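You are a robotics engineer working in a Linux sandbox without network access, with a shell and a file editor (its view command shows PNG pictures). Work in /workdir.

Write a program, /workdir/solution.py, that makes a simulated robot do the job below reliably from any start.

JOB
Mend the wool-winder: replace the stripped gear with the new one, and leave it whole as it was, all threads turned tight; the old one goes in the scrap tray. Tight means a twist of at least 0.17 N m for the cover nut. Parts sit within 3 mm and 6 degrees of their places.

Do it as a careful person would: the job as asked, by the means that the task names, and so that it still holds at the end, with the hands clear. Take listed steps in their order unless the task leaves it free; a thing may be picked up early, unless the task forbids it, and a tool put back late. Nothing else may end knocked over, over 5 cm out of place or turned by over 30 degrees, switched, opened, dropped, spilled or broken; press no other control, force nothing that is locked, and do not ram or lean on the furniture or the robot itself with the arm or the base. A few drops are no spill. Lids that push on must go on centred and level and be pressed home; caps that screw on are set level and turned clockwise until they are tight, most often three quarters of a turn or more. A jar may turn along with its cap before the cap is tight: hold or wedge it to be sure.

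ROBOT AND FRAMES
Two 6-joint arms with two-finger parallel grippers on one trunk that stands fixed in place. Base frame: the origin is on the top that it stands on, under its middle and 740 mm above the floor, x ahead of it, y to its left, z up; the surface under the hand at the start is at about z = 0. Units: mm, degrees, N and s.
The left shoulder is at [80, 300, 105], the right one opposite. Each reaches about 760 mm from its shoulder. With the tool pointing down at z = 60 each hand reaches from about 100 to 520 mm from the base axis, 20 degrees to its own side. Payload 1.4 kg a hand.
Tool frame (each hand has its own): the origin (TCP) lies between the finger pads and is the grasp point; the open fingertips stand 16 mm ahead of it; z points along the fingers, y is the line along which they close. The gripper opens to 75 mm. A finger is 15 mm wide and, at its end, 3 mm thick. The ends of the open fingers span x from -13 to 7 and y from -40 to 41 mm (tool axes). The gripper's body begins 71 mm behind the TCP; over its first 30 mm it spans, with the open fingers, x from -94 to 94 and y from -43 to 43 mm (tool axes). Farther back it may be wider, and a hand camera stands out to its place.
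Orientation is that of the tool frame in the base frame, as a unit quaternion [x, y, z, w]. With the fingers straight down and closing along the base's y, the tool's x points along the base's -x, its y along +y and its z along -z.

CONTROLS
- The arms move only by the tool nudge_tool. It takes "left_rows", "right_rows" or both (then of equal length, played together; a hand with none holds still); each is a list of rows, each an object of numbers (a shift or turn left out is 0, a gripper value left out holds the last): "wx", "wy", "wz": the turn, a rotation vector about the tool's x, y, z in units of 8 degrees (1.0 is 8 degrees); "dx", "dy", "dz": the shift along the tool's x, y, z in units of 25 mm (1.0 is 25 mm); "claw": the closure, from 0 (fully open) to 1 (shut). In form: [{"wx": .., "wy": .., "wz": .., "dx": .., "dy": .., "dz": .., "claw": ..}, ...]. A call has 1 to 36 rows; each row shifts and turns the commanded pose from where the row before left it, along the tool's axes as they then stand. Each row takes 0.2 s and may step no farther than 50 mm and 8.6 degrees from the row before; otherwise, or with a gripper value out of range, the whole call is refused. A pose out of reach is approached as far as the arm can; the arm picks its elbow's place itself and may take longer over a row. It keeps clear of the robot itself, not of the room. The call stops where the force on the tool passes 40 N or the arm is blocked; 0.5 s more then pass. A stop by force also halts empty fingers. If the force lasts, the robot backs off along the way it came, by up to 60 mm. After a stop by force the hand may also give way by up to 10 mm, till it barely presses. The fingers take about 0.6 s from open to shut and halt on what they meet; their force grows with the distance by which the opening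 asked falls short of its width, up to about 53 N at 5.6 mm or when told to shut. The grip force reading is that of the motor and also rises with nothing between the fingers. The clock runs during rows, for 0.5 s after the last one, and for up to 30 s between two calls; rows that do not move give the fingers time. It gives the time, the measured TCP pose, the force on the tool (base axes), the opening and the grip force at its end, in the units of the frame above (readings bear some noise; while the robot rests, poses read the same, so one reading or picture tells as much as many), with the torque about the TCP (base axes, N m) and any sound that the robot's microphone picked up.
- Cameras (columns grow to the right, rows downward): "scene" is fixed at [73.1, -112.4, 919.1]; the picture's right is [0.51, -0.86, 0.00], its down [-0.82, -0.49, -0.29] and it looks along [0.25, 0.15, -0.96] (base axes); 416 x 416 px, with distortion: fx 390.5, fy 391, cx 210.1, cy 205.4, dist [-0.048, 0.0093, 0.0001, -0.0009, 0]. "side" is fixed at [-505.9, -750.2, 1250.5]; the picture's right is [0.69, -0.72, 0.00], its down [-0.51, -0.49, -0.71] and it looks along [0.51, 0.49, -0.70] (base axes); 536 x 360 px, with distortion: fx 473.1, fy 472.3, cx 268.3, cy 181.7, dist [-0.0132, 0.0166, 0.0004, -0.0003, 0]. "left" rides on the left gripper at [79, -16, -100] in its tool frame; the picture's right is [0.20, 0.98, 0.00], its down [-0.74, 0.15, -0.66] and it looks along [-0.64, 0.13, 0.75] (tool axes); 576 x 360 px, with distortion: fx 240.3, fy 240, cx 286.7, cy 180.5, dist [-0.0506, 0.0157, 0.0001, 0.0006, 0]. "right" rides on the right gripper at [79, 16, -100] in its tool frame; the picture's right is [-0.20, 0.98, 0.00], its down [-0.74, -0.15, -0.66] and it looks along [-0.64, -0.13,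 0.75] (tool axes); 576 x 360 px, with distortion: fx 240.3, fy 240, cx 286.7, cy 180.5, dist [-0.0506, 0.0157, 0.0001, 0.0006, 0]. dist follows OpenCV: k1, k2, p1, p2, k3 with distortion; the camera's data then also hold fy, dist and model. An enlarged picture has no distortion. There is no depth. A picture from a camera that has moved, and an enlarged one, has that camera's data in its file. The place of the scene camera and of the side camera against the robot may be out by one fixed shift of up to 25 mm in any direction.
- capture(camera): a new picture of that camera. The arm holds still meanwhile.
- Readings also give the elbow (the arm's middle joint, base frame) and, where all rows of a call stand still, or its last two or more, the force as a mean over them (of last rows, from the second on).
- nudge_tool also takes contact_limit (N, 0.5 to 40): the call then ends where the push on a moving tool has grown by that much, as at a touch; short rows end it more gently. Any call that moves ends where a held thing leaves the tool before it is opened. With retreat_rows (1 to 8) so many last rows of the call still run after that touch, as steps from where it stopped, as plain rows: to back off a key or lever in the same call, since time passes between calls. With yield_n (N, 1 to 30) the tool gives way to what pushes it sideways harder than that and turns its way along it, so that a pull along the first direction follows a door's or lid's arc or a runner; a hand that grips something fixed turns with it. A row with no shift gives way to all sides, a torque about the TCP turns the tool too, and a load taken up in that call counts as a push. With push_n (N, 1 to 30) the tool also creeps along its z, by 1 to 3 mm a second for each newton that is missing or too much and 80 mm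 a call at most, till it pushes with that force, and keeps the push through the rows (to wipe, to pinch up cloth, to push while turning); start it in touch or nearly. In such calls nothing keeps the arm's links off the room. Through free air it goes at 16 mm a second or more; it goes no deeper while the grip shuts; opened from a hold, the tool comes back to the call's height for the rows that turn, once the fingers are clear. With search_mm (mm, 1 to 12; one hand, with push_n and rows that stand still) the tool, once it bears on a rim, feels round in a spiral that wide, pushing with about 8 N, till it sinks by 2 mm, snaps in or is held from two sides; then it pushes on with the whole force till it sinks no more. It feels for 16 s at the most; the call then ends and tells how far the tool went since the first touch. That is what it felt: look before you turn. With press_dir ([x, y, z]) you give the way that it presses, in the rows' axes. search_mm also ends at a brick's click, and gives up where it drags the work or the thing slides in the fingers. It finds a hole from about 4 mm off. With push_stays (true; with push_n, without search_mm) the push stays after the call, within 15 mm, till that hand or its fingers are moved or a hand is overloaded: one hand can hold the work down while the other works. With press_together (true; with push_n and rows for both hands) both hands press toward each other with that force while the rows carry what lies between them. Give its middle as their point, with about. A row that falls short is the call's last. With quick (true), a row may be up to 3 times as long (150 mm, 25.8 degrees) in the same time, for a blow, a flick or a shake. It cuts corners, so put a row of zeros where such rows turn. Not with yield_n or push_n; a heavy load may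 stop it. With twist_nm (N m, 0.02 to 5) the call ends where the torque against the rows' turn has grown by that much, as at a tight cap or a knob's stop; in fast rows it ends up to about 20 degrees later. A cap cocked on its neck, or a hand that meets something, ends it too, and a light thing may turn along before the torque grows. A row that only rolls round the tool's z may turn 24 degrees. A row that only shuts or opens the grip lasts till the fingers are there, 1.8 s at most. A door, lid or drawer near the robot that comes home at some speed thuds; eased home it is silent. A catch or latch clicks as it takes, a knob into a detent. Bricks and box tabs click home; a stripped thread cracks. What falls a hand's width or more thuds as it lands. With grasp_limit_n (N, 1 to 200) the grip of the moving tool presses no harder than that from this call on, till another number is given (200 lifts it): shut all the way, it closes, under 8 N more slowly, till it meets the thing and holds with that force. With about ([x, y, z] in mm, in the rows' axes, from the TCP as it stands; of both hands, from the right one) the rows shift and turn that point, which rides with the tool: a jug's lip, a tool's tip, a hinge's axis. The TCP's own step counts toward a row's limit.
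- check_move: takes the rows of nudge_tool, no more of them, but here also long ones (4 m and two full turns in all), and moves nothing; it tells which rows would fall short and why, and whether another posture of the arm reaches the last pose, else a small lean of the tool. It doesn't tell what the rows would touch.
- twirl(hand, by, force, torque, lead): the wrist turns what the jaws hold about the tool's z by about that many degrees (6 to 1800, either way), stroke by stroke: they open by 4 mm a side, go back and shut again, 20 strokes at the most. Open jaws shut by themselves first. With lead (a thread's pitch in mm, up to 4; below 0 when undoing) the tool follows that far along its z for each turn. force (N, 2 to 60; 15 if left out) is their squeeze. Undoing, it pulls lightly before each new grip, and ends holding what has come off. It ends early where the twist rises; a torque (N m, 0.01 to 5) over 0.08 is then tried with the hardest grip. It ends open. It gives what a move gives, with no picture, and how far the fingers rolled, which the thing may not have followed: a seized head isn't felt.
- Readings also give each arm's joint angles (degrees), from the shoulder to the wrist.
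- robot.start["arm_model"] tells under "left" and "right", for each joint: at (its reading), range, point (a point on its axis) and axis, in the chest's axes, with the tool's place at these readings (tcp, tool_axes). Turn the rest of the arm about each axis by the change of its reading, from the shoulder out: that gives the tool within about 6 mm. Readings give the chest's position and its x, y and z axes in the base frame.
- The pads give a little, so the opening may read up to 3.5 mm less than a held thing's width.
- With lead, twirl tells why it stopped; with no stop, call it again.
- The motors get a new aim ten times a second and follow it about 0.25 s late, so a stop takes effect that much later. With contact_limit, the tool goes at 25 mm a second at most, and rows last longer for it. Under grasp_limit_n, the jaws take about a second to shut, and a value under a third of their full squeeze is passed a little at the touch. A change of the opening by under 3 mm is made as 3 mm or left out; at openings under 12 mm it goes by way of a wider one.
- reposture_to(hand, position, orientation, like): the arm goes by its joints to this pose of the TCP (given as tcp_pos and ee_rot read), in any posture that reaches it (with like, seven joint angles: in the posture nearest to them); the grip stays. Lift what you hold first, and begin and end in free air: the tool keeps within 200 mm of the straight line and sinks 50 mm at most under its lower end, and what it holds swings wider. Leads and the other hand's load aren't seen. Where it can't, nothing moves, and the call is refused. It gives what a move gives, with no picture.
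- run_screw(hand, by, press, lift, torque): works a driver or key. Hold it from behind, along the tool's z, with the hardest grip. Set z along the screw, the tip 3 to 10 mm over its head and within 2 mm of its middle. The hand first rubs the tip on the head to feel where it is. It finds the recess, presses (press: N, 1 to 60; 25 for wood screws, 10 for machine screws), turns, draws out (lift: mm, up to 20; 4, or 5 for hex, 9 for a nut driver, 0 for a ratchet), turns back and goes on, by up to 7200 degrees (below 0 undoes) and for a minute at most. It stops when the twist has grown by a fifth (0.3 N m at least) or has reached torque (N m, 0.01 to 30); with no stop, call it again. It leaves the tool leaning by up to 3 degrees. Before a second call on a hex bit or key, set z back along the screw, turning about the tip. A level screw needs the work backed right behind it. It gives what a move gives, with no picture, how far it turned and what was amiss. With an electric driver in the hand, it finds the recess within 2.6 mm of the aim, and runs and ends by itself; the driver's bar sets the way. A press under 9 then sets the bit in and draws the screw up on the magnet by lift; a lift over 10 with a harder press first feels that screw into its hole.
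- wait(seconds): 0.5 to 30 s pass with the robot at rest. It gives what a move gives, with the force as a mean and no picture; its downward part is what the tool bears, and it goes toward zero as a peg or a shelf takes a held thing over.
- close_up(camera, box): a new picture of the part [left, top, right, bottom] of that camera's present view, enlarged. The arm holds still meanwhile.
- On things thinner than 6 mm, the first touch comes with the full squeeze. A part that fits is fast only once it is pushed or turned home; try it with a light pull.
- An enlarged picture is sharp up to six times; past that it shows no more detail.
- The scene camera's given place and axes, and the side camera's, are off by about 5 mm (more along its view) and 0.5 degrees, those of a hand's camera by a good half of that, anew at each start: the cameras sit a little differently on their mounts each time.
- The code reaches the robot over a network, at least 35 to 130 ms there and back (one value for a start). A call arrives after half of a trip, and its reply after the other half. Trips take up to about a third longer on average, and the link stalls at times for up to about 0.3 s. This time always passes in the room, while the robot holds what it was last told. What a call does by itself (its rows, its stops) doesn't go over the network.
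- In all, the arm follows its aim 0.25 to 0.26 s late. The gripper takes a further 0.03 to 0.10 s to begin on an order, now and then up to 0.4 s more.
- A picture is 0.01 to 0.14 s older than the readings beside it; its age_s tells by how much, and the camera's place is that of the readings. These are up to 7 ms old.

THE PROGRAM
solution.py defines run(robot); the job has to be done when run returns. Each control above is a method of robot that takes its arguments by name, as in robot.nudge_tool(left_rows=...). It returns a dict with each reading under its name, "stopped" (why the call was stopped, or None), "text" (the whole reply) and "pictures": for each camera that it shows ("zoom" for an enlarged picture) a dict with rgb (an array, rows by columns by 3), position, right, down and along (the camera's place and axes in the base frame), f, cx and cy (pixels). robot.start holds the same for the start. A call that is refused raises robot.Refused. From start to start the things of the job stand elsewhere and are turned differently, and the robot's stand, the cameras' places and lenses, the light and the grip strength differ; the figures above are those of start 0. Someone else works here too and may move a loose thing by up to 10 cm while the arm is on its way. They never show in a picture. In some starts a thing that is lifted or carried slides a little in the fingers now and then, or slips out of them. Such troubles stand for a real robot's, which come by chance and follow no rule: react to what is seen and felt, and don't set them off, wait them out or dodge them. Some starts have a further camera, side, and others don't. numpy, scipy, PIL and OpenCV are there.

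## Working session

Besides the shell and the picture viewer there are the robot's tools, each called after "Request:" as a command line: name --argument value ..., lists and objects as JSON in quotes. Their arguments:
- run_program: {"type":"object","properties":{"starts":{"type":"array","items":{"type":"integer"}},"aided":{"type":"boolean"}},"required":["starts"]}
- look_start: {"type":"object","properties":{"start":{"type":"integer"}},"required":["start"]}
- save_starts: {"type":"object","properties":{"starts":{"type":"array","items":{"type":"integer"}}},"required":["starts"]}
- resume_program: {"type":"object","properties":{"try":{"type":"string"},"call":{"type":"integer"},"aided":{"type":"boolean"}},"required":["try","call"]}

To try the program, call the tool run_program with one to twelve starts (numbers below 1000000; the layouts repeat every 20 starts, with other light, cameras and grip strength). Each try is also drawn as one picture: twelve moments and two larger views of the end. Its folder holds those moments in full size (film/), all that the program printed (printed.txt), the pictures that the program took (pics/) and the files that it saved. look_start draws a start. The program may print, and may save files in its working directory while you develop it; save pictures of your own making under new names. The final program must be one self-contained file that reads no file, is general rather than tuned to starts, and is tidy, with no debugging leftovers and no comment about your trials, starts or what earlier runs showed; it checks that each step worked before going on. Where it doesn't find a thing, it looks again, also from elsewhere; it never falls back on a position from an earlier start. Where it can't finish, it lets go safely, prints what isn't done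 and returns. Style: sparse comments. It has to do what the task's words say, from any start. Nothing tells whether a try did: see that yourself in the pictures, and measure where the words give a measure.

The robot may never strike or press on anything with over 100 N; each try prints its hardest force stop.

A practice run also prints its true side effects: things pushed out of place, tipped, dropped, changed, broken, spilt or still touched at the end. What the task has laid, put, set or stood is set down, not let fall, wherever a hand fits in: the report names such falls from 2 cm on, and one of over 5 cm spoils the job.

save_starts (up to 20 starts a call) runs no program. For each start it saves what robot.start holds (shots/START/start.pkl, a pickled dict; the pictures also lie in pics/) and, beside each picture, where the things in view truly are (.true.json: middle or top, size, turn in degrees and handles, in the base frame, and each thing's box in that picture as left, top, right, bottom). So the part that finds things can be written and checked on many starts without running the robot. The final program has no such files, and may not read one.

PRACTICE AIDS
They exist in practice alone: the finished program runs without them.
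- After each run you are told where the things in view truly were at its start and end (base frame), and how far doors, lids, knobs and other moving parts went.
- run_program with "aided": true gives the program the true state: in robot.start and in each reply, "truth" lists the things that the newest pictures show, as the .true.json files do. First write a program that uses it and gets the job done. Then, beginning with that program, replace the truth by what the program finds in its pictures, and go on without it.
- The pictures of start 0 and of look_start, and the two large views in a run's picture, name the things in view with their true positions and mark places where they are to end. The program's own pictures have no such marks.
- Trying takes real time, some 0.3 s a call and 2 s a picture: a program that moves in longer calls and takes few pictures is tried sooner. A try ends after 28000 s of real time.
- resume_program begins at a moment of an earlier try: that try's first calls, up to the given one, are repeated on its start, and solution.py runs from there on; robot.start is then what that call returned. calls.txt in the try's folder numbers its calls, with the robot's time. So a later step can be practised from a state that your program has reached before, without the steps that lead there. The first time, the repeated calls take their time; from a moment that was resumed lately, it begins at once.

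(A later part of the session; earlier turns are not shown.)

```bash
cd /workdir && sed -n 1560,1870p solution.py
```

```text
                found.append((score - max(0, norm(spot[:2] - part.T[:2, 3]) - 150) / 700, spot))
        return [spot for _, spot in sorted(found, key=lambda item: -item[0])[:4]]

    def examine(self, part, point):
        """How well the part's shape shows near a point, seen from three sides, its pose there and the arm used."""
        arm = min(self.arms, key=lambda arm: max(norm(point[:2] - arm.foot), 420))
        self.make_way_for(arm)
        arm.jaws(75)
        sheets = []
        for T in (self.viewpoints(arm, point, 55, 135, (0, 85, -85, 45, -45, 110, -110))
                  + self.viewpoints(arm, point, 120, 135, (40, -40, 0)))[:3]:
            self.travel(arm, T)
            views = arm.look([] if part.long else [(point, 80 + np.hypot(2 * part.half[1], part.height))], part.long)
            sheets += [self.sheet(view, arm.camera(), part, point) for view in views]
        if len(sheets) < 2:
            return 0, part.T, arm
        return *self.likeliest(part, self.shapes(part, point, sheets), sheets), arm

    def shapes(self, part, point, sheets):
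        """The poses near a point at which the part's shape is best met, and the upright one, with their scores."""
        ground, step = BOARD_TOP * self.on_board(point), part.half[1] / 6
        yaws = yaw_of(part.T) + np.arange(-80, 91, 10) if part.long else [yaw_of(part.T)]
        top = 180 if part in (self.cone, self.old, self.new) else 30 if part.long else 90
        turns, found = attitudes(range(0, top + 1, 30), 30, yaws), []
        middle = np.r_[point[:2], ground + 36]
        rough = match_shape(sheets, part.chunks, turns, middle, (36, 36, 36), step, ground, 60)
        upright = next(item for item in rough if tilt_of(item[1]) < 1)
        for (score, T, spot), steps in zip([upright] + rough, [(0,)] + [(12, 8, 5, 3)] * 4):
            for degrees in steps:
                turns = [T[:3, :3] @ turn(degrees * np.array(v))
                         for v in product((0, -1, 1), (0, -1, 1), (0, -0.5, 0.5) if part.long else [0])]
                score, T, spot = match_shape(sheets, part.chunks, turns, spot, (9, 9, 9), step / 2, ground, 60)[0]
            found.append((score, T))
        return sorted(found, key=lambda item: -item[0])

    def variants(self, part, T):
        """The poses that have much the same outline as T. A wheel that lies upside down is propped by its handle."""
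        if part is not self.wheel:
            return [T @ flat(0, 0, 0, yaw) for yaw in part.phases]
        return [P @ flat(0, 0, 0, np.degrees(np.arctan2(-P[2, 1], -P[2, 0])) + yaw)
                for P in (T, T @ part.reversal) if tilt_of(P) < 170
                for yaw in range(0, 360, 20 if tilt_of(P) < 115 else 360)]

    def likeliest(self, part, shapes, sheets):
        """The score and pose that the edges bear out best. A pose at which the part wasn't got counts for less."""
        def alike(A, B):
            return np.abs(put(A - B, [(0, 0, 0), (0, 0, 25)] + [(100, 0, 0)] * int(part.long))).max() < 4

        def trust_in(T, sheet):
            return Fit([sheet.view], part.model, sheet.back @ T, (2, 2, 2, 3, 3, 4), sheet.screens,
                       (0, 0, part.height / 2), (4, 1.8, 0.8)).trust

        found = []
        for rank, (score, shape) in enumerate(shapes):
            if score > shapes[0][0] - 0.3 and not any(alike(shape, other) for _, other in shapes[:rank]):
                for T in self.variants(part, shape):
                    doubt = 0.05 * (tilt_of(T) > 90) + 0.08 * sum(alike(T, pose) for pose, _ in self.failed)
                    found.append((score, T, np.concatenate([trust_in(T, sheet) for sheet in sheets]), doubt))
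        most = max(len(trust) for _, _, trust, _ in found) + 1
        return max(found, key=lambda item: item[0] + (item[2] - 0.3).sum() / most - item[3])[:2]

    def find(self, part):
        last, tried = part.T, []
        for inward in (False, True):
            for point in self.candidates(part, self.scene(inward)) + [self.middle_of(part)]:
                if all(norm((point - other)[:2]) > 25 for other in tried):
                    tried.append(point)
                    score, T, arm = self.examine(part, point)
                    part.T = T @ part.reversal if part in self.nuts and T[:3, 2] @ last[:3, 2] < 0 else T
                    if (score > 0.55 and not self.twin_at(part, self.middle_of(part))
                            and (self.sight(arm, part, (3, 3, 3, 4, 4, 5)) or score > 0.9)):
                        return
                    part.T = last
        raise Setback(f'the {part.name} is nowhere to be seen')

    def tell_ends(self, arm, part):
        """A nut has much the same shape both ways up, but only its lower end has a hole."""
        T = inv(arm.camera()) @ self.pose_of(part)
        facing = unit(inv(T)[:3, 3] - (0, 0, part.height / 2))[2]
        if part in self.nuts and abs(facing) > 0.4:
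            view = arm.look([(self.middle_of(part), 40)])[-1]
            centre, rim = (np.median(view.sample(view.project(put(T, ring(radius, part.height * (facing > 0))))[None]))
                           for radius in (1.2, 6.5))
            if (centre < 0.7 * rim) == (facing > 0):
                part.T = part.T @ part.reversal

    def any_grasp(self, part):
        """An arm, a grasp and its width for a part that lies anyhow, as near along its axis as can be; or None."""
        ground = BOARD_TOP * self.on_board(part.T[:3, 3])
        options = [(abs(pitch), part.grasp(yaw, pitch, height), width)
                   for (height, width), yaw, pitch in product(part.holds, part.yaws, range(-135, 136, 5))]
        if part in self.nuts:
            options += [(150, flat(0, 0, part.height / 2, yaw) @ frame(R=turn((side, 0, 0))) @ downward((0, 0, 10), 0),
                         part.height) for yaw, side in product(part.yaws, (-90, 90))]

        def awkwardness(T):
            failures = sum(norm(untwist(inv(T) @ tool)) < 13 for _, tool in self.failed)
            return 0.3 * (180 - tilt_of(T)) + 20 * abs(T[2, 1]) + 25 * failures

        options = [(cost + awkwardness(part.T @ grasp), grasp, width)
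                   for cost, grasp, width in options if tilt_of(part.T @ grasp) > 126]
        points, found = [self.obstacles(arm, [part], False) for arm in self.arms], []
        for cost, grasp, width in sorted(options, key=lambda item: item[0]):
            if found and cost > min(item[0] for item in found):
                break
            T = part.T @ grasp
            hand = put(T, np.vstack([solid.points for solid in hand_solids(round(self.opening(width)))]))
            if hand[:, 2].min() > ground + 1 and self.clearance(part.skin, [grasp], width + 6) > 0.3:
                for arm, around in zip(self.arms, points):
                    ease = self.ease(arm, T, width, around) if norm(T[:2, 3] - arm.foot) > 100 else 0
                    if ease > 0:
                        found.append((cost + 10 * (1 - ease) + 2 * (arm is self.right), arm, grasp, width))
        return min(found, key=lambda item: item[0])[1:] if found else None

    def fetch(self, part):
        """Take up a part as it lies and stand it at a free place. If it lies far off, the leaflet is farther still."""
        self.leeway = np.clip(put(inv(self.board) @ part.T, part.skin)[:, 1].max() + 15 - LEAFLET[0, 1], 0, 60)
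        found = self.any_grasp(part)
        if found is None and tilt_of(part.T) < 8:
            return
        if found is None:
            raise Setback(f'the hands have no room at the {part.name}')
        arm, grasp, width = found
        self.make_way_for(arm)
        self.failed.append((part.T, part.T @ grasp))
        self.seize(arm, part, grasp, width)
        if not self.lift(arm, 20):
            self.let_go(arm, None)
            raise Setback(f'the {part.name} is caught')
        self.failed = []
        if self.sight_held(arm):
            self.tell_ends(arm, part)
        self.set_down(arm, self.parking(arm))
        self.tell_ends(arm, part)
        part.lost = tilt_of(part.T) > 90
        if part.lost:
            raise Setback(f'the {part.name} stands upside down')
        if part is self.cone:
            part.T = flat(*part.T[:3, 3], yaw_of(self.belief.winder()))

    def retrieve(self, part):
        """Find a lost part and, unless it is on its peg or scrapped, fetch it."""
        if not self.seen_on_peg(part):
            self.find(part)
            if self.on_peg(part):
                self.assign(part, 'winder')
            elif not (part is self.old and self.in_tray(part)):
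                self.fetch(part)
        part.lost = False

    def free_hands(self):
        for arm in self.arms:
            part = arm.held
            if arm.strain and not part:
                arm.draw_off()
            if arm.emptied():
                T = self.pose_of(part)
                self.assign(part, None, flat(*T[:2, 3], BOARD_TOP, yaw_of(T)))
                part.lost, self.blocked = True, []
            arm.relax()
            if arm.held and self.on_peg(part):
                self.let_go(arm, 'winder')
                continue
            if not arm.held and arm.width > 5:
                arm.jaws(min(75, arm.width + 10))
            rise = np.clip(150 - arm.pose()[2, 3], 0, 10 if arm.held else 25)
            arm.go(arm.leaned(raised(arm.pose(), rise)), 3, contact_limit=10)
        for arm in self.arms:
            if arm.held:
                self.make_way_for(arm)
                self.set_down(arm, self.parking(arm))

    def recover(self):
        self.free_hands()
        if self.scene_shift is not None:
            self.find_winder()
        for part in self.parts:
            if part.lost:
                self.retrieve(part)


# ---------------------------------------------------------------- the job

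class Job(Seeking):
    def __init__(self, robot):
        super().__init__(robot)
        self.span, self.unseen = (0, 0), 0

    def calibrate(self):
        """Learn the seats of the hands' cameras from the fingertips, and the arms' errors from looks at the winder."""
        for arm in self.arms:
            for y in (400, 340, 280):
                self.travel(arm, downward((230, y * np.sign(arm.foot[1]), 150), 0))
                if arm.find_fingertips():
                    break
            else:
                raise Setback('a camera does not show its fingertips')
        seen = {self.left: False}
        for arm, x, back, roll in ((self.left, -40, 40, 0), (self.left, -90, 40, 45), (self.left, 40, 40, -45),
                                   (self.right, 60, 110, 0), (self.right, 100, 70, -50)):
            self.make_way_for(arm)
            for T in self.viewpoints(arm, put(self.belief.winder(), (x, 0, 0)), back, 155, [roll]):
                self.travel(arm, T)
                fit, centre, _ = self.fit_winder(arm, not seen.setdefault(arm, False))
                if fit:
                    self.belief.update(arm, fit, centre)
                    seen[arm] = True
        if not all(seen.values()):
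            raise Setback('the winder is not to be seen')

    def prepare(self):
        """Find the things, and how far the scene camera is out."""
        self.scene_shift = None
        for arm in self.arms:
            arm.jaws(75)
        scene = self.scene()
        self.board, score = search(*scene, MARKS['board'], BOARD_TOP, (300, 0), (100, 200), range(-102, -77, 4), 8)
        if score < 0.2:
            raise Setback('the board is not to be seen')
        marks = MARKS['pale base'] + MARKS['fitted wheel']
        self.belief.set_winder(self.survey(self.parts, marks, 0, range(-180, 180, 10), 12))
        self.calibrate()
        winder = self.belief.winder()
        shown, score = search(*scene, MARKS['pale base'], 0, winder[:2, 3], (48, 48), [yaw_of(winder)], 6)
        self.scene_shift = frame((winder - shown)[:3, 3] * (score > 0.15))
        self.board = self.scene_shift @ self.board
        self.tray.T = self.survey([self.tray], MARKS['tray'], BOARD_TOP, range(-180, 0, 12), 10)
        self.new.T = self.survey([self.new], MARKS['new gear'], BOARD_TOP, [0], 5)

    def hold_poses(self, arm, spots, hands):
        """Poses in which the shut hand bears on the winder: (merit, room from the other hand, pose, tip).

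        Those with one finger right under the other are left out: its thin end would dig in.
        """
        points = np.vstack([put(self.pose_of(part), part.skin) for part in self.parts] + [put(self.board, LEAFLET)])
        others, found = np.vstack([put(T, hand_skin(75)) for T in hands]), []
        for (rank, spot), lean, swing, roll in product(enumerate(put(self.belief.winder(), spots)), range(20, 61, 10),
                                                       range(-60, 61, 20), range(-100, 101, 25)):
            R = turn((0, 0, arm.azimuth(spot) + swing)) @ turn((0, -lean, 0)) @ downward(spot, roll - swing)[:3, :3]
            tip = np.r_[np.clip(-30 * R[2, :2], (-4, -2.5), (5, 2.5)), 16]
            T = frame(spot - R @ tip, R)
            room = self.clearance(others, [T, raised(T, 20)], 0, most=50)
            ease = min(1, (room - 5) / 25, (0.72 - abs(R[2, 1])) * 12)
            if ease > 0.2:
                ease = min(ease, (self.clearance(points, [raised(T, 12), raised(T, 30)], 0) - 3) / 5)
            if ease > 0.2:
                higher = points[points[:, 2] > spot[2] + 3]
                ease = min(ease, self.clearance(higher, [raised(T, -4), raised(T, 4)], 0) / 10)
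            if ease > 0.2:
                ease = min(ease, (min(arm.slack(T, 0), arm.slack(raised(T, 30), 0)) - 2) / 8)
            if ease > 0.2:
                found.append((ease * (1.2 - lean / 100 - abs(swing) / 1000 - rank / 6), room, T, tip))
        return sorted(found, key=lambda item: -item[0])

    def allowed_together(self, hold, grasp):
        """Whether the robot lets its hands come as near each other as that."""
        closer = frame(4 * unit((grasp - hold)[:3, 3]) - (0, 0, 3)) @ hold
        right = self.right.rows(self.right.line(self.right.pose(), closer, 150, 40), split=False)
        left = self.left.rows([raised(grasp, -2)], split=False)
        still = [{'dz': 0.0}]
        reply = self.robot.check_move(left_rows=still * len(right) + left, right_rows=right + still)
        return f'row {len(right)}' not in reply['text'] and f'row {len(right) + 1}' not in reply['text']

    def hold_down(self, spots, grasp):
        """The right hand presses the winder to the board."""
        arm, winder, least = self.right, self.belief.winder(), 0
        arm.jaws(0, 20)
        for _, room, T, tip in self.hold_poses(arm, spots, [grasp, raised(grasp, 26), self.left.pose()]):
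            if room > least:
                if self.allowed_together(T, grasp):
                    break
                least = min(room + 2, 49)
        else:
            raise Setback('there is no room to hold the winder down')
        for back in (55, 0):
            self.travel(arm, arm.leaned(backed(raised(self.belief.winder() @ inv(winder) @ T, 25), back)))
            self.sight_winder(arm)
        T = self.belief.winder() @ inv(winder) @ T
        arm.go(raised(T, 6))
        arm.settle(raised(T, 6), 0.8)
        if abs(arm.lower(T, 7)) > 5:
            raise Setback('the right hand has missed the winder')
        T = arm.pose()
        for force in (8, 16, 24):
            arm.bear(T, -force, tip)

    def pull_off(self, part, spots):
        if part.holder != 'winder':
            return
        arm, other, seated = self.left, self.right, self.pose_of(part)
        self.make_way_for(arm)
        grasps = self.grasps(arm, part, [seated])
        grasp = min(grasps[:len(grasps) * 3 // 4 + 1], key=lambda G: put(G, hand_skin(75))[:, 0].max())
        arm.jaws(self.opening(part.width))
        self.travel(arm, arm.leaned(backed(seated @ grasp, part.standoff(grasp))))
        if not self.sight_winder(arm) or norm((self.pose_of(part) - seated)[:3, 3]) > 10:
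            raise Setback('the winder is not where it was')
        self.hold_down(spots, seated @ grasp)
        self.seize(arm, part, grasp)
        T, arm.heard = arm.pose(), ''
        for force in range(4, 45, 4):
            if not other.strain or other.force[2] < 7:
                raise Setback('the right hand does not hold the winder down')
            arm.bear(T, force)
            if 'pop' in arm.heard or (arm.pose() - T)[2, 3] > 7 or arm.force[2] < -28:
                break
        if 'pop' not in arm.heard and arm.force[2] < -5:
            raise Setback(f'the {part.name} does not come off')
        arm.strain = None
        arm.go(raised(T, 22), 4)
        other.draw_off()
```

```bash
cd /workdir && sed -n 1870,2140p solution.py
```

```text
        other.draw_off()
        self.rest(other)
        self.check_grip(arm)
        self.set_down(arm, self.parking(arm))

    def lift_off(self, part, shared=False):
        if part.holder != 'winder':
            return
        arm = self.left
        self.make_way_for(arm)
        self.seize(arm, part, self.grasps(arm, part, [self.pose_of(part)])[0])
        if not self.lift(arm, part.peg + 6 - part.seat[2, 3]):
            raise Setback(f'the {part.name} sticks')
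        self.check_grip(arm)
        self.set_down(arm, self.parking(arm, shared))

    def sight_tray(self, arm):
        view, tray = arm.look()[0], self.tray
        T, score = search(view, arm.camera(), MARKS['tray'], BOARD_TOP, tray.T[:2, 3], (120, 120),
                          range(-180, 0, 10), 8, self.screens(arm.camera(), [tray]))
        if score > 0.3:
            tray.T = T
        return score > 0.3

    def find_tray(self, arm):
        for T in self.viewpoints(arm, self.tray.T[:3, 3], -10, 115, (0, 60, -60, 105, -105))[:2]:
            self.travel(arm, T)
            if self.sight_tray(arm):
                return
        self.tray.T = self.survey([self.tray], MARKS['tray'], BOARD_TOP, range(-180, 0, 12), 10)
        raise Setback('the scrap tray is not where it was')

    def scrap(self, part):
        arm = self.right
        if self.in_tray(part):
            return
        self.make_way_for(arm)
        self.find_tray(arm)
        self.pick_up(arm, part)
        places = [flat(*self.tray.T[:2, 3], BOARD_TOP + 4, yaw) for yaw in range(0, 360, 15)]
        place = self.easiest(arm, part, [(T, [T @ inv(part.T)]) for T in places])[0]
        self.travel(arm, raised(place @ inv(part.T), 32))
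        if not self.sight_tray(arm) or norm((self.tray.T - place)[:2, 3]) > 12:
            raise Setback('the scrap tray is not where it was')
        self.set_down(arm, place)
        if not self.in_tray(part):
            raise Setback(f'the {part.name} is not in the scrap tray')

    def check_seat(self, part):
        arm = self.left
        if not (self.sight_winder(arm) and self.sight(arm, part, (1.5, 1.5, 2, 1, 1, 4)) and self.seated(part)):
            raise Setback(f'the {part.name} is not in its seat')
        part.settle()

    def lay_on(self, part):
        if part.holder == 'winder' and self.seated(part):
            return part.settle()
        arm = self.left
        self.lift_off(part)
        self.pick_up(arm, part, self.belief.winder() @ part.seat if part.period == 360 else None)
        seats = [part.seat @ flat(0, 0, 0, yaw) for yaw in range(0, 360, part.period)]
        self.slip_on(arm, self.easiest(arm, part, [(S, [self.belief.winder() @ S @ inv(part.T)]) for S in seats])[0])
        self.let_go(arm, 'winder')
        self.check_seat(part)

    def press_on(self, part):
        arm = self.left
        if part.holder == 'winder':
            self.seize(arm, part, self.grasps(arm, part, [self.pose_of(part)])[0])
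            T, arm.heard = arm.pose(), ''
        else:
            self.pick_up(arm, part, self.belief.winder() @ part.seat)
            T, arm.heard = self.slip_on(arm, part.seat), ''
        for force in range(4, 41, 4):
            home = 'snap' in arm.heard
            arm.bear(raised(T, (arm.pose() - T)[2, 3]), -force)
            if home or arm.force[2] > 30:
                break
        arm.relax()
        self.let_go(arm, 'winder')
        self.check_seat(part)

    def nut_grasp(self, nut, yaw, rise=None):
        rise = np.clip(nut.T[2, 3] - NUT_FOOT, 0, THREAD) if rise is None else rise
        return downward(put(self.belief.winder() @ nut.seat @ nut.grasp(0), (0, 0, -rise)), yaw)

    def plan_strokes(self, nut, around=None):
        """Find the tool's yaws between which the hand can turn a nut: the widest span, or that around a yaw."""
        arm, points, spans = self.left, self.obstacles(self.left, [nut]), [[]]
        points = points[points[:, 2] > NUT_FOOT + 1]
        for yaw in arm.azimuth(put(self.belief.winder(), nut.seat[:3, 3])) + np.arange(-120, 121, 4):
            poses, width = [self.nut_grasp(nut, yaw, rise) for rise in (0, THREAD)], nut.width + 8
            if self.clearance(points, poses[:1], width) > 6 and min(arm.slack(T, width) for T in poses) > 3.5:
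                spans[-1].append(yaw)
            else:
                spans.append([])
        spans = [span for span in spans if len(span) > 7 and (around is None or span[0] < around < span[-1])]
        if not spans:
            raise Setback('the hand has no room to turn the cover nut')
        widest = max(spans, key=len)
        self.span, self.unseen = (widest[0], widest[-1]), 0

    def grip_nut(self, nut, sense, firm):
        """Take a new grip, from which the hand can turn a nut farthest one way; gives its pose and that angle."""
        arm = self.left
        arm.jaws(nut.width + 8)
        if self.unseen > 450:
            self.sight_winder(arm)
            self.plan_strokes(nut, np.mean(self.span))
        first, last = self.span[::sense]
        T = self.nut_grasp(nut, first)
        arm.go(T)
        arm.settle(T, 0.8, 2)
        first = np.mean(self.span) + wrap(tool_yaw(arm.pose()) - np.mean(self.span))
        T = self.nut_grasp(nut, first)
        if norm((arm.pose() - T)[:3, 3]) > 4 or abs(last - first) < 15:
            raise Setback('the hand does not get round the cover nut')
        self.grip(arm, nut, nut.width, 200 if firm else 25)
        return T, last - first

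    def turn_nut(self, nut, T, by, push=0.0, **options):
        """Turn the gripped nut from the tool's pose T along its thread; gives the last pose aimed at."""
        arm, stud = self.left, frame(put(self.belief.winder(), nut.seat[:3, 3]))
        poses = [stud @ flat(0, 0, PITCH * angle / 360, angle) @ inv(stud) @ T
                 for angle in np.linspace(0, by, int(abs(by) / 8.2) + 2)[1:]]
        arm.follow([arm.bearing(P, np.array([0, 0, -push])) for P in poses] if push else poses, T, **options)
        turned = by / 2 + wrap(tool_yaw(arm.pose()) - tool_yaw(T) - by / 2)
        nut.T = nut.T @ flat(0, 0, PITCH * turned / 360, turned)
        self.unseen += abs(turned) + 450 * (norm((arm.pose() - poses[-1])[:2, 3]) > 2.5)
        return poses[-1]

    def nut_comes_off(self, nut, T):
        """Try to lift the nut from the tool's pose T; the camera tells whether the winder stays behind."""
        arm, start, on_stud = self.left, self.left.pose(), nut.T
        self.assign(nut, arm, start @ inv(T) @ self.pose_of(nut))
        if self.lift(arm, 11):
            fit = self.fit_winder(arm)[0]
            if (arm.camera() @ fit.T @ nut.seat)[2, 3] < NUT_FOOT + 5 if fit else arm.force[2] > -3:
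                return True
            arm.go(start, 2)
        self.assign(nut, 'winder', self.belief.winder() @ on_stud)
        return False

    def unscrew(self, nut):
        """The last stroke begins well within the thread, so that the fingers don't open on a loose nut."""
        if nut.holder != 'winder':
            return
        arm, turned, tried = self.left, 0, -360
        nut.T = nut.seat @ flat(0, 0, np.clip(nut.T[2, 3] - NUT_FOOT, 0, THREAD), yaw_of(nut.T))
        self.make_way_for(arm)
        self.plan_strokes(nut)
        self.approach(arm, nut, inv(self.pose_of(nut)) @ self.nut_grasp(nut, np.mean(self.span)), nut.width)
        self.plan_strokes(nut, np.mean(self.span))
        (T, by), nut.fast = self.grip_nut(nut, 1, True), False
        while turned < 12 * 360:
            stiff, to_go = turned > 0 and arm.torque[2] < -0.18, (NUT_FOOT + THREAD - nut.T[2, 3]) * 360 / PITCH
            if (stiff or to_go < -20) and turned > tried + 200:
                if self.nut_comes_off(nut, T):
                    break
                tried = turned
            if turned:
                T, by = self.grip_nut(nut, 1, stiff)
            if 10 < to_go - 25 < by < to_go + 25:
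                by = to_go - 25
            T, turned = self.turn_nut(nut, T, by), turned + by
            nut.T[2, 3] = min(nut.T[2, 3], NUT_FOOT + THREAD + 0.1)
        else:
            raise Setback('the cover nut does not come off')
        arm.jaws(0, 40)
        self.check_grip(arm)
        self.set_down(arm, self.parking(arm))

    def tighten(self, nut, idle):
        """Creep on till the twist, less what the wrist reads when idle, is well over the one asked."""
        arm, felt = self.left, [0, 0]
        T, by = self.grip_nut(nut, -1, True)
        for step in range(int(-by / 2.5)):
            T = self.turn_nut(nut, T, -2.5)
            felt.append(arm.torque[2] - idle)
            if np.mean(felt[-3:]) > 1.5 * TIGHT:
                return True
            if step > 10 and np.mean(felt[-3:]) < 0.4 * TIGHT or step > 24:
                break
        return False

    def screw_on(self, nut):
        if nut.fast and nut.holder == 'winder' and self.seated(nut):
            return nut.settle()
        arm, idle, turned = self.left, [], 0
        self.unscrew(nut)
        self.pick_up(arm, nut)
        self.plan_strokes(nut)
        seat = nut.seat @ flat(0, 0, 0, self.span[1] - 4 - tool_yaw(self.belief.winder() @ nut.seat @ inv(nut.T)))
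        T = self.slip_on(arm, seat)
        self.plan_strokes(nut, np.mean(self.span))
        T, by = raised(T, (arm.pose() - T)[2, 3]), -np.ptp(self.span) - wrap(tool_yaw(T) - self.span[1])
        self.assign(nut, 'winder', self.belief.winder() @ raised(seat, THREAD))
        while not nut.fast:
            if turned > 12 * 360:
                raise Setback('the cover nut does not get tight')
            if turned:
                T, by = self.grip_nut(nut, -1, False)
            self.turn_nut(nut, T, by, 3.0 * (turned < 400), twist_nm=0.13)
            turned -= by
            if not arm.stopped and arm.torque[2] < 0.18:
                idle.append(arm.torque[2])
            else:
                nut.fast = self.tighten(nut, np.median(idle or [0.05]))
        nut.T[2, 3], nut.lost = NUT_FOOT, True
        arm.jaws(nut.width + 8)
        arm.go(raised(arm.pose(), 26))
        self.check_seat(nut)

    def withdraw(self):
        for arm in self.arms:
            self.rest(arm)

    def abandon(self):
        """Lower what is still held till it meets something, and let it go."""
        for arm in self.arms:
            if arm.held and not arm.emptied():
                arm.lower(raised(arm.pose(), -arm.lowest(arm.pose(), arm.held)), 10)
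            if arm.held:
                self.let_go(arm, None)

    def attempt(self, step, things=(), remedy=None, tries=8):
        """Do a step; after a setback, apply the remedy and try anew."""
        for count in range(tries):
            try:
                if count and remedy:
                    remedy()
                step(*things)
                self.headroom = self.leeway = 0
                return True
            except (Setback, self.robot.Refused, ArithmeticError, ValueError, IndexError) as trouble:
                print('Setback:', trouble)
        return False

    def plan(self):
        return [('find the things', self.prepare),
                ('take the cone off', self.pull_off, self.cone, [(112, -8, 19.7)]),
                ('take the hand wheel off', self.pull_off, self.wheel, [(47, 0, NUT_FOOT), (76, 0, NUT_FOOT + 18)]),
                *[('undo a cover nut', self.unscrew, nut) for nut in self.nuts],
                ('take the cover off', self.lift_off, self.cover),
                ('take the stripped gear out', self.lift_off, self.old, True),
                ('put it in the scrap tray', self.scrap, self.old),
                ('fit the new gear', self.lay_on, self.new),
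                ('put the cover on', self.lay_on, self.cover),
                *[('screw a cover nut tight', self.screw_on, nut) for nut in self.nuts],
                ('press the hand wheel on', self.press_on, self.wheel),
                ('press the cone on', self.press_on, self.cone)]

    def work(self, steps):
        while steps and self.attempt(steps[0][1], steps[0][2:], self.recover):
            steps.pop(0)
        if steps:
            print('Not done:', '; '.join(step[0] for step in steps))
            if not self.attempt(self.free_hands, tries=2):
                self.attempt(self.abandon, tries=2)
        self.attempt(self.withdraw, (), self.free_hands, 3)


def run(robot):
    job = Job(robot)
    job.work(job.plan())
```

```bash
cd /workdir && cp solution.py /tmp/final_046.py && rm -rf /tmp/src_046 && cp -r src /tmp/src_046
```

```text
(no output)
```

Request:
run_program --starts '[300,301,302,303,304,305,306,307,308,309,310,311]'

```text
start 300: the program ran to its end; ended at 1525 s after 1092 calls; force stops 0; side effects: none; picture: runs/046_start300/film.png
truly, at the start (base frame, mm): winder base middle [337.0, 159.0, 52.0], turned -67.0 degrees; gear cover middle [331.0, 173.0, 48.0], turned -67.0 degrees; drive gear middle [317.0, 207.0, 38.0], turned -67.0 degrees; new gear middle [222.0, -159.0, 15.0], turned -103.0 degrees; cover nut middle [296.0, 257.0, 53.0], turned -67.0 degrees; cover nut middle [367.0, 89.0, 53.0], turned -67.0 degrees; hand wheel middle [317.0, 207.0, 65.0], turned -67.0 degrees; winding cone middle [346.0, 138.0, 84.0], turned -56.0 degrees; stripped gear middle [334.0, 166.0, 29.0], turned -60.0 degrees; scrap top [373.0, -235.0, 10.0], turned -91.0 degrees; scrap tray middle [373.0, -235.0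, 17.0], turned -91.0 degrees; project board middle [317.0, 61.0, 3.0], turned -91.0 degrees; winder leaflet middle [579.0, 29.0, 133.0], turned -91.0 degrees
truly, at the end (base frame, mm): winder base middle [337.0, 160.0, 52.0], turned -67.0 degrees; gear cover middle [331.0, 173.0, 48.0], turned -67.0 degrees; drive gear middle [317.0, 207.0, 38.0], turned -67.0 degrees; new gear middle [334.0, 167.0, 29.0], turned -90.0 degrees; cover nut middle [296.0, 258.0, 53.0], turned 135.0 degrees; cover nut middle [366.0, 90.0, 53.0], turned -51.0 degrees; hand wheel middle [317.0, 207.0, 65.0], turned -64.0 degrees; winding cone middle [345.0, 139.0, 84.0], turned -56.0 degrees; stripped gear middle [372.0, -237.0, 19.0], turned -47.0 degrees; scrap top [373.0, -235.0, 10.0], turned -91.0 degrees; scrap tray middle [373.0, -235.0, 17.0], turned -91.0 degrees

start 301: the program ran to its end; ended at 1335 s after 942 calls; force stops 0; side effects: none; picture: runs/046_start301/film.png
truly, at the start (base frame, mm): winder base middle [296.0, 213.0, 52.0], turned -125.0 degrees; gear cover middle [304.0, 225.0, 48.0], turned -125.0 degrees; drive gear middle [326.0, 256.0, 38.0], turned -125.0 degrees; new gear middle [249.0, -6.0, 15.0], turned 44.0 degrees; spindle gear middle [282.0, 194.0, 38.0], turned -114.0 degrees; cover nut middle [357.0, 300.0, 53.0], turned -125.0 degrees; cover nut middle [252.0, 151.0, 53.0], turned -125.0 degrees; hand wheel middle [326.0, 256.0, 65.0], turned -125.0 degrees; winding cone middle [282.0, 194.0, 84.0], turned -114.0 degrees; stripped gear middle [300.0, 219.0, 29.0], turned -118.0 degrees; scrap top [363.0, -159.0, 10.0], turned -91.0 degrees; scrap tray middle [363.0, -159.0, 17.0], turned -91.0 degrees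; project board middle [310.0, 137.0, 3.0], turned -91.0 degrees; winder leaflet middle [580.0, 126.0, 133.0], turned -90.0 degrees; project board middle [520.0, 130.0, -207.0], turned -90.0 degrees
truly, at the end (base frame, mm): winder base middle [299.0, 214.0, 52.0], turned -126.0 degrees; gear cover middle [307.0, 226.0, 48.0], turned -125.0 degrees; drive gear middle [329.0, 256.0, 38.0], turned -126.0 degrees; new gear middle [303.0, 220.0, 29.0], turned 152.0 degrees; spindle gear middle [285.0, 195.0, 38.0], turned -114.0 degrees; cover nut middle [360.0, 300.0, 53.0], turned 67.0 degrees; cover nut middle [255.0, 152.0, 53.0], turned -125.0 degrees; hand wheel middle [329.0, 256.0, 65.0], turned -123.0 degrees; winding cone middle [285.0, 195.0, 84.0], turned -115.0 degrees; stripped gear middle [362.0, -160.0, 19.0], turned 149.0 degrees; scrap top [363.0, -159.0, 10.0], turned -91.0 degrees; scrap tray middle [363.0, -159.0, 17.0], turned -91.0 degrees; project board middle [310.0, 138.0, 3.0], turned -91.0 degrees

start 302: the program ran to its end; ended at 1407 s after 994 calls; force stops 0; side effects: none; picture: runs/046_start302/film.png
truly, at the start (base frame, mm): winder base middle [298.0, 108.0, 52.0], turned -100.0 degrees; gear cover middle [301.0, 122.0, 48.0], turned -100.0 degrees; drive gear middle [307.0, 159.0, 38.0], turned -100.0 degrees; new gear middle [248.0, -284.0, 15.0], turned 46.0 degrees; cover nut middle [317.0, 212.0, 53.0], turned -100.0 degrees; cover nut middle [285.0, 33.0, 53.0], turned -100.0 degrees; hand wheel middle [307.0, 159.0, 65.0], turned -100.0 degrees; winding cone middle [294.0, 85.0, 84.0], turned -89.0 degrees; scrap top [196.0, -122.0, 10.0], turned 112.0 degrees; winder leaflet middle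 [583.0, -78.0, 133.0], turned -89.0 degrees; scrap tray middle [196.0, -122.0, 17.0], turned 112.0 degrees; project board middle [317.0, -46.0, 3.0], turned -91.0 degrees
truly, at the end (base frame, mm): winder base middle [299.0, 108.0, 52.0], turned -100.0 degrees; gear cover middle [302.0, 123.0, 48.0], turned -100.0 degrees; drive gear middle [309.0, 160.0, 38.0], turned -100.0 degrees; new gear middle [301.0, 115.0, 29.0], turned 162.0 degrees; cover nut middle [319.0, 212.0, 53.0], turned 91.0 degrees; cover nut middle [285.0, 33.0, 53.0], turned -98.0 degrees; hand wheel middle [309.0, 160.0, 65.0], turned -98.0 degrees; winding cone middle [295.0, 86.0, 84.0], turned -89.0 degrees; stripped gear middle [194.0, -121.0, 19.0], turned 120.0 degrees; scrap top [196.0, -122.0, 10.0], turned 112.0 degrees; scrap tray middle [196.0, -122.0, 17.0], turned 112.0 degrees
Setback: the new gear is not where it was

start 303: the program ran to its end; ended at 1497 s after 1060 calls; force stops 0; side effects: none; picture: runs/046_start303/film.png
truly, at the start (base frame, mm): winder base middle [302.0, 102.0, 52.0], turned -87.0 degrees; gear cover middle [302.0, 117.0, 48.0], turned -87.0 degrees; drive gear middle [300.0, 153.0, 38.0], turned -87.0 degrees; new gear middle [227.0, -291.0, 15.0], turned -127.0 degrees; cover nut middle [297.0, 207.0, 53.0], turned -87.0 degrees; cover nut middle [306.0, 26.0, 53.0], turned -87.0 degrees; hand wheel middle [300.0, 153.0, 65.0], turned -87.0 degrees; winding cone middle [303.0, 79.0, 84.0], turned -76.0 degrees; scrap top [237.0, -188.0, 10.0], turned 21.0 degrees; scrap tray middle [237.0, -188.0, 17.0], turned 21.0 degrees; winder leaflet middle [586.0, 65.0, 133.0], turned -90.0 degrees; project board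 middle [303.0, -25.0, 3.0], turned -92.0 degrees
truly, at the end (base frame, mm): winder base middle [303.0, 102.0, 52.0], turned -88.0 degrees; gear cover middle [303.0, 117.0, 48.0], turned -88.0 degrees; drive gear middle [301.0, 154.0, 38.0], turned -87.0 degrees; new gear middle [303.0, 109.0, 29.0], turned 10.0 degrees; cover nut middle [298.0, 208.0, 53.0], turned 101.0 degrees; cover nut middle [306.0, 26.0, 53.0], turned -79.0 degrees; hand wheel middle [301.0, 154.0, 65.0], turned -84.0 degrees; winding cone middle [304.0, 79.0, 84.0], turned -76.0 degrees; stripped gear middle [239.0, -189.0, 19.0], turned 104.0 degrees; scrap top [237.0, -188.0, 10.0], turned 21.0 degrees; scrap tray middle [237.0, -188.0, 17.0], turned 21.0 degrees
Setback: the new gear is not where it was

start 304: the program ran to its end; ended at 1489 s after 1038 calls; force stops 0; side effects: none; picture: runs/046_start304/film.png
truly, at the start (base frame, mm): winder base middle [304.0, 77.0, 52.0], turned -68.0 degrees; gear cover middle [299.0, 90.0, 48.0], turned -68.0 degrees; drive gear middle [285.0, 125.0, 38.0], turned -68.0 degrees; new gear middle [259.0, -200.0, 15.0], turned 26.0 degrees; spindle gear middle [313.0, 55.0, 38.0], turned -57.0 degrees; cover nut middle [265.0, 175.0, 53.0], turned -68.0 degrees; cover nut middle [333.0, 6.0, 53.0], turned -68.0 degrees; hand wheel middle [285.0, 125.0, 65.0], turned -68.0 degrees; winding cone middle [313.0, 55.0, 84.0], turned -57.0 degrees; stripped gear middle [302.0, 83.0, 29.0], turned -61.0 degrees; scrap top [162.0, -187.0, 10.0], turned 79.0 degrees; scrap tray middle [161.0, -187.0, 17.0], turned 79.0 degrees; project board middle [297.0, 61.0, 3.0], turned -88.0 degrees; winder leaflet middle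 [579.0, 48.0, 133.0], turned -91.0 degrees
truly, at the end (base frame, mm): winder base middle [307.0, 78.0, 52.0], turned -69.0 degrees; gear cover middle [302.0, 93.0, 48.0], turned -69.0 degrees; drive gear middle [288.0, 127.0, 38.0], turned -69.0 degrees; new gear middle [305.0, 85.0, 29.0], turned 44.0 degrees; spindle gear middle [315.0, 57.0, 38.0], turned -58.0 degrees; cover nut middle [269.0, 177.0, 53.0], turned 164.0 degrees; cover nut middle [335.0, 8.0, 53.0], turned -34.0 degrees; hand wheel middle [288.0, 127.0, 65.0], turned -66.0 degrees; winding cone middle [315.0, 57.0, 84.0], turned -57.0 degrees; stripped gear middle [163.0, -186.0, 19.0], turned -77.0 degrees; scrap top [162.0, -187.0, 10.0], turned 79.0 degrees; scrap tray middle [161.0, -187.0, 17.0], turned 79.0 degrees

start 305: the program ran to its end; ended at 1472 s after 1033 calls; force stops 0; side effects: none; picture: runs/046_start305/film.png
truly, at the start (base frame, mm): winder base middle [249.0, 110.0, 52.0], turned -73.0 degrees; gear cover middle [245.0, 125.0, 48.0], turned -73.0 degrees; drive gear middle [234.0, 160.0, 38.0], turned -73.0 degrees; new gear middle [202.0, -89.0, 15.0], turned 99.0 degrees; cover nut middle [218.0, 212.0, 53.0], turned -73.0 degrees; cover nut middle [271.0, 38.0, 53.0], turned -73.0 degrees; hand wheel middle [234.0, 160.0, 65.0], turned -73.0 degrees; winding cone middle [256.0, 88.0, 84.0], turned -62.0 degrees; stripped gear middle [247.0, 117.0, 29.0], turned -66.0 degrees; scrap top [330.0, -229.0, 10.0], turned -90.0 degrees; scrap tray middle [330.0, -229.0, 17.0], turned -90.0 degrees; winder leaflet middle [534.0, 131.0, 133.0], turned -90.0 degrees; project board middle [270.0, 66.0, 3.0], turned -90.0 degrees
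truly, at the end (base frame, mm): winder base middle [252.0, 112.0, 52.0], turned -73.0 degrees; gear cover middle [248.0, 127.0, 48.0], turned -73.0 degrees; drive gear middle [237.0, 162.0, 38.0], turned -72.0 degrees; new gear middle [250.0, 119.0, 29.0], turned 85.0 degrees; cover nut middle [221.0, 213.0, 53.0], turned 37.0 degrees; cover nut middle [274.0, 39.0, 53.0], turned -39.0 degrees; hand wheel middle [237.0, 162.0, 65.0], turned -70.0 degrees; winding cone middle [259.0, 90.0, 84.0], turned -62.0 degrees; stripped gear middle [335.0, -230.0, 19.0], turned -119.0 degrees; scrap top [330.0, -229.0, 10.0], turned -90.0 degrees; scrap tray middle [330.0, -229.0, 17.0], turned -90.0 degrees

start 306: the program ran to its end; ended at 1510 s after 1030 calls; force stops 0; side effects: none; picture: runs/046_start306/film.png
truly, at the start (base frame, mm): winder base middle [309.0, 81.0, 52.0], turned -54.0 degrees; gear cover middle [301.0, 93.0, 48.0], turned -54.0 degrees; drive gear middle [279.0, 123.0, 38.0], turned -54.0 degrees; new gear middle [242.0, -216.0, 15.0], turned 160.0 degrees; cover nut middle [247.0, 167.0, 53.0], turned -54.0 degrees; cover nut middle [354.0, 20.0, 53.0], turned -54.0 degrees; hand wheel middle [279.0, 123.0, 65.0], turned -54.0 degrees; winding cone middle [323.0, 63.0, 84.0], turned -43.0 degrees; stripped gear middle [305.0, 87.0, 29.0], turned -47.0 degrees; scrap top [377.0, -281.0, 10.0], turned -90.0 degrees; scrap tray middle [377.0, -281.0, 17.0], turned -90.0 degrees; winder leaflet middle [579.0, 66.0, 133.0], turned -90.0 degrees; project board middle [319.0, 14.0, 3.0], turned -90.0 degrees
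truly, at the end (base frame, mm): winder base middle [308.0, 82.0, 52.0], turned -55.0 degrees; gear cover middle [299.0, 93.0, 48.0], turned -55.0 degrees; drive gear middle [278.0, 124.0, 38.0], turned -54.0 degrees; new gear middle [304.0, 88.0, 29.0], turned -167.0 degrees; cover nut middle [247.0, 168.0, 53.0], turned -159.0 degrees; cover nut middle [352.0, 19.0, 53.0], turned -32.0 degrees; hand wheel middle [278.0, 124.0, 65.0], turned -52.0 degrees; winding cone middle [321.0, 63.0, 84.0], turned -43.0 degrees; stripped gear middle [379.0, -283.0, 19.0], turned -106.0 degrees; scrap top [377.0, -281.0, 10.0], turned -90.0 degrees; scrap tray middle [377.0, -281.0, 17.0], turned -90.0 degrees

start 307: the program ran to its end; ended at 1501 s after 1069 calls; force stops 0; side effects: none; picture: runs/046_start307/film.png
truly, at the start (base frame, mm): winder base middle [228.0, 22.0, 52.0], turned -87.0 degrees; gear cover middle [228.0, 37.0, 48.0], turned -87.0 degrees; drive gear middle [226.0, 74.0, 38.0], turned -87.0 degrees; new gear middle [176.0, -272.0, 15.0], turned -119.0 degrees; spindle gear middle [229.0, -1.0, 38.0], turned -76.0 degrees; cover nut middle [224.0, 128.0, 53.0], turned -87.0 degrees; cover nut middle [232.0, -54.0, 53.0], turned -87.0 degrees; hand wheel middle [226.0, 74.0, 65.0], turned -87.0 degrees; winding cone middle [229.0, -1.0, 84.0], turned -76.0 degrees; stripped gear middle [228.0, 29.0, 29.0], turned -80.0 degrees; scrap top [204.0, -367.0, 10.0], turned 92.0 degrees; winder leaflet middle [579.0, -178.0, 133.0], turned -89.0 degrees; scrap tray middle [204.0, -367.0, 17.0], turned 92.0 degrees; project board middle [300.0, -122.0, 3.0], turned -86.0 degrees
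truly, at the end (base frame, mm): winder base middle [229.0, 23.0, 52.0], turned -88.0 degrees; gear cover middle [229.0, 39.0, 48.0], turned -88.0 degrees; drive gear middle [227.0, 76.0, 38.0], turned -88.0 degrees; new gear middle [229.0, 31.0, 29.0], turned -95.0 degrees; spindle gear middle [230.0, 0.0, 38.0], turned -78.0 degrees; cover nut middle [225.0, 129.0, 53.0], turned 94.0 degrees; cover nut middle [232.0, -53.0, 53.0], turned -79.0 degrees; hand wheel middle [227.0, 76.0, 65.0], turned -85.0 degrees; winding cone middle [230.0, 0.0, 84.0], turned -76.0 degrees; stripped gear middle [203.0, -368.0, 19.0], turned -121.0 degrees; scrap top [204.0, -367.0, 10.0], turned 92.0 degrees; scrap tray middle [204.0, -367.0, 17.0], turned 92.0 degrees; project board middle [300.0, -122.0, 3.0], turned -86.0 degrees
Setback: the cover nut is not where it was

start 308: the program ran to its end; ended at 1578 s after 1103 calls; force stops 0; side effects: none; picture: runs/046_start308/film.png
truly, at the start (base frame, mm): winder base middle [314.0, 106.0, 52.0], turned -75.0 degrees; gear cover middle [310.0, 120.0, 48.0], turned -75.0 degrees; drive gear middle [300.0, 156.0, 38.0], turned -75.0 degrees; new gear middle [203.0, -116.0, 15.0], turned 76.0 degrees; cover nut middle [286.0, 208.0, 53.0], turned -75.0 degrees; cover nut middle [334.0, 32.0, 53.0], turned -75.0 degrees; hand wheel middle [300.0, 156.0, 65.0], turned -75.0 degrees; winding cone middle [320.0, 83.0, 84.0], turned -63.0 degrees; stripped gear middle [312.0, 112.0, 29.0], turned -67.0 degrees; scrap top [371.0, -249.0, 10.0], turned -89.0 degrees; scrap tray middle [371.0, -249.0, 17.0], turned -89.0 degrees; project board middle [308.0, 46.0, 3.0], turned -89.0 degrees; winder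 leaflet middle [581.0, 39.0, 133.0], turned -91.0 degrees
truly, at the end (base frame, mm): winder base middle [313.0, 107.0, 52.0], turned -75.0 degrees; gear cover middle [309.0, 122.0, 48.0], turned -75.0 degrees; drive gear middle [299.0, 157.0, 38.0], turned -76.0 degrees; new gear middle [311.0, 113.0, 29.0], turned 143.0 degrees; cover nut middle [286.0, 209.0, 53.0], turned 108.0 degrees; cover nut middle [333.0, 33.0, 53.0], turned -49.0 degrees; hand wheel middle [299.0, 157.0, 65.0], turned -73.0 degrees; winding cone middle [318.0, 84.0, 84.0], turned -65.0 degrees; stripped gear middle [372.0, -250.0, 19.0], turned -89.0 degrees; scrap top [371.0, -249.0, 10.0], turned -89.0 degrees; scrap tray middle [371.0, -249.0, 17.0], turned -89.0 degrees
Setback: the stripped gear is not where it was

start 309: the program ran to its end; ended at 1483 s after 1074 calls; force stops 0; side effects: none; picture: runs/046_start309/film.png
truly, at the start (base frame, mm): winder base middle [281.0, 212.0, 52.0], turned -89.0 degrees; gear cover middle [281.0, 227.0, 48.0], turned -89.0 degrees; drive gear middle [280.0, 264.0, 38.0], turned -89.0 degrees; new gear middle [264.0, -209.0, 15.0], turned -101.0 degrees; cover nut middle [279.0, 318.0, 53.0], turned -89.0 degrees; cover nut middle [282.0, 136.0, 53.0], turned -89.0 degrees; hand wheel middle [280.0, 264.0, 65.0], turned -89.0 degrees; winding cone middle [281.0, 189.0, 84.0], turned -78.0 degrees; scrap top [166.0, -118.0, 10.0], turned -113.0 degrees; winder leaflet middle [580.0, 130.0, 133.0], turned -90.0 degrees; project board middle [313.0, 38.0, 3.0], turned -92.0 degrees; scrap tray middle [166.0, -118.0, 17.0], turned -113.0 degrees
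truly, at the end (base frame, mm): winder base middle [280.0, 213.0, 52.0], turned -89.0 degrees; gear cover middle [280.0, 229.0, 48.0], turned -89.0 degrees; drive gear middle [279.0, 266.0, 38.0], turned -89.0 degrees; new gear middle [280.0, 220.0, 29.0], turned 144.0 degrees; cover nut middle [278.0, 319.0, 53.0], turned 110.0 degrees; cover nut middle [282.0, 137.0, 53.0], turned -38.0 degrees; hand wheel middle [279.0, 266.0, 65.0], turned -86.0 degrees; winding cone middle [280.0, 191.0, 84.0], turned -78.0 degrees; stripped gear middle [165.0, -117.0, 18.0], turned 90.0 degrees; scrap top [166.0, -118.0, 10.0], turned -113.0 degrees; scrap tray middle [166.0, -118.0, 17.0], turned -113.0 degrees

start 310: the program ran to its end; ended at 1477 s after 1081 calls; force stops 0; side effects: none; picture: runs/046_start310/film.png
truly, at the start (base frame, mm): winder base middle [305.0, 126.0, 52.0], turned -58.0 degrees; gear cover middle [297.0, 138.0, 48.0], turned -58.0 degrees; drive gear middle [277.0, 170.0, 38.0], turned -58.0 degrees; new gear middle [233.0, -146.0, 15.0], turned -19.0 degrees; spindle gear middle [317.0, 106.0, 38.0], turned -47.0 degrees; cover nut middle [249.0, 216.0, 53.0], turned -58.0 degrees; cover nut middle [344.0, 61.0, 53.0], turned -58.0 degrees; hand wheel middle [277.0, 170.0, 65.0], turned -58.0 degrees; winding cone middle [317.0, 106.0, 84.0], turned -47.0 degrees; stripped gear middle [301.0, 132.0, 29.0], turned -51.0 degrees; scrap top [354.0, -224.0, 10.0], turned -92.0 degrees; scrap tray middle [354.0, -224.0, 17.0], turned -92.0 degrees; project board middle [303.0, 72.0, 3.0], turned -92.0 degrees; winder leaflet middle [580.0, -51.0, 133.0], turned -90.0 degrees
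truly, at the end (base frame, mm): winder base middle [304.0, 126.0, 52.0], turned -59.0 degrees; gear cover middle [295.0, 139.0, 48.0], turned -59.0 degrees; drive gear middle [276.0, 171.0, 38.0], turned -59.0 degrees; spindle gear middle [315.0, 107.0, 38.0], turned -48.0 degrees; cover nut middle [249.0, 217.0, 53.0], turned 130.0 degrees; cover nut middle [343.0, 61.0, 53.0], turned 37.0 degrees; hand wheel middle [276.0, 171.0, 65.0], turned -58.0 degrees; winding cone middle [315.0, 107.0, 84.0], turned -46.0 degrees; stripped gear middle [356.0, -228.0, 19.0], turned -89.0 degrees; scrap top [354.0, -224.0, 10.0], turned -92.0 degrees; scrap tray middle [354.0, -224.0, 17.0], turned -92.0 degrees

start 311: the program ran to its end; ended at 1438 s after 983 calls; force stops 0; side effects: none; picture: runs/046_start311/film.png
truly, at the start (base frame, mm): winder base middle [290.0, 166.0, 52.0], turned -124.0 degrees; gear cover middle [298.0, 178.0, 48.0], turned -124.0 degrees; drive gear middle [319.0, 209.0, 38.0], turned -124.0 degrees; new gear middle [211.0, -205.0, 15.0], turned -8.0 degrees; spindle gear middle [277.0, 147.0, 38.0], turned -113.0 degrees; cover nut middle [350.0, 254.0, 53.0], turned -124.0 degrees; cover nut middle [247.0, 103.0, 53.0], turned -124.0 degrees; hand wheel middle [319.0, 209.0, 65.0], turned -124.0 degrees; winding cone middle [277.0, 147.0, 84.0], turned -113.0 degrees; stripped gear middle [294.0, 172.0, 29.0], turned -117.0 degrees; scrap top [324.0, -255.0, 10.0], turned -153.0 degrees; scrap tray middle [324.0, -255.0, 17.0], turned -153.0 degrees; project board middle [305.0, -29.0, 3.0], turned -89.0 degrees; winder leaflet middle [574.0, -26.0, 133.0], turned -90.0 degrees
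truly, at the end (base frame, mm): winder base middle [290.0, 168.0, 52.0], turned -125.0 degrees; gear cover middle [299.0, 181.0, 48.0], turned -125.0 degrees; drive gear middle [320.0, 211.0, 38.0], turned -126.0 degrees; new gear middle [294.0, 174.0, 29.0], turned 137.0 degrees; spindle gear middle [277.0, 150.0, 38.0], turned -113.0 degrees; cover nut middle [352.0, 255.0, 53.0], turned 98.0 degrees; cover nut middle [247.0, 106.0, 53.0], turned -149.0 degrees; hand wheel middle [320.0, 211.0, 65.0], turned -123.0 degrees; winding cone middle [277.0, 150.0, 84.0], turned -114.0 degrees; stripped gear middle [324.0, -258.0, 19.0], turned 134.0 degrees; scrap top [324.0, -255.0, 10.0], turned -153.0 degrees; scrap tray middle [324.0, -255.0, 17.0], turned -153.0 degrees
```

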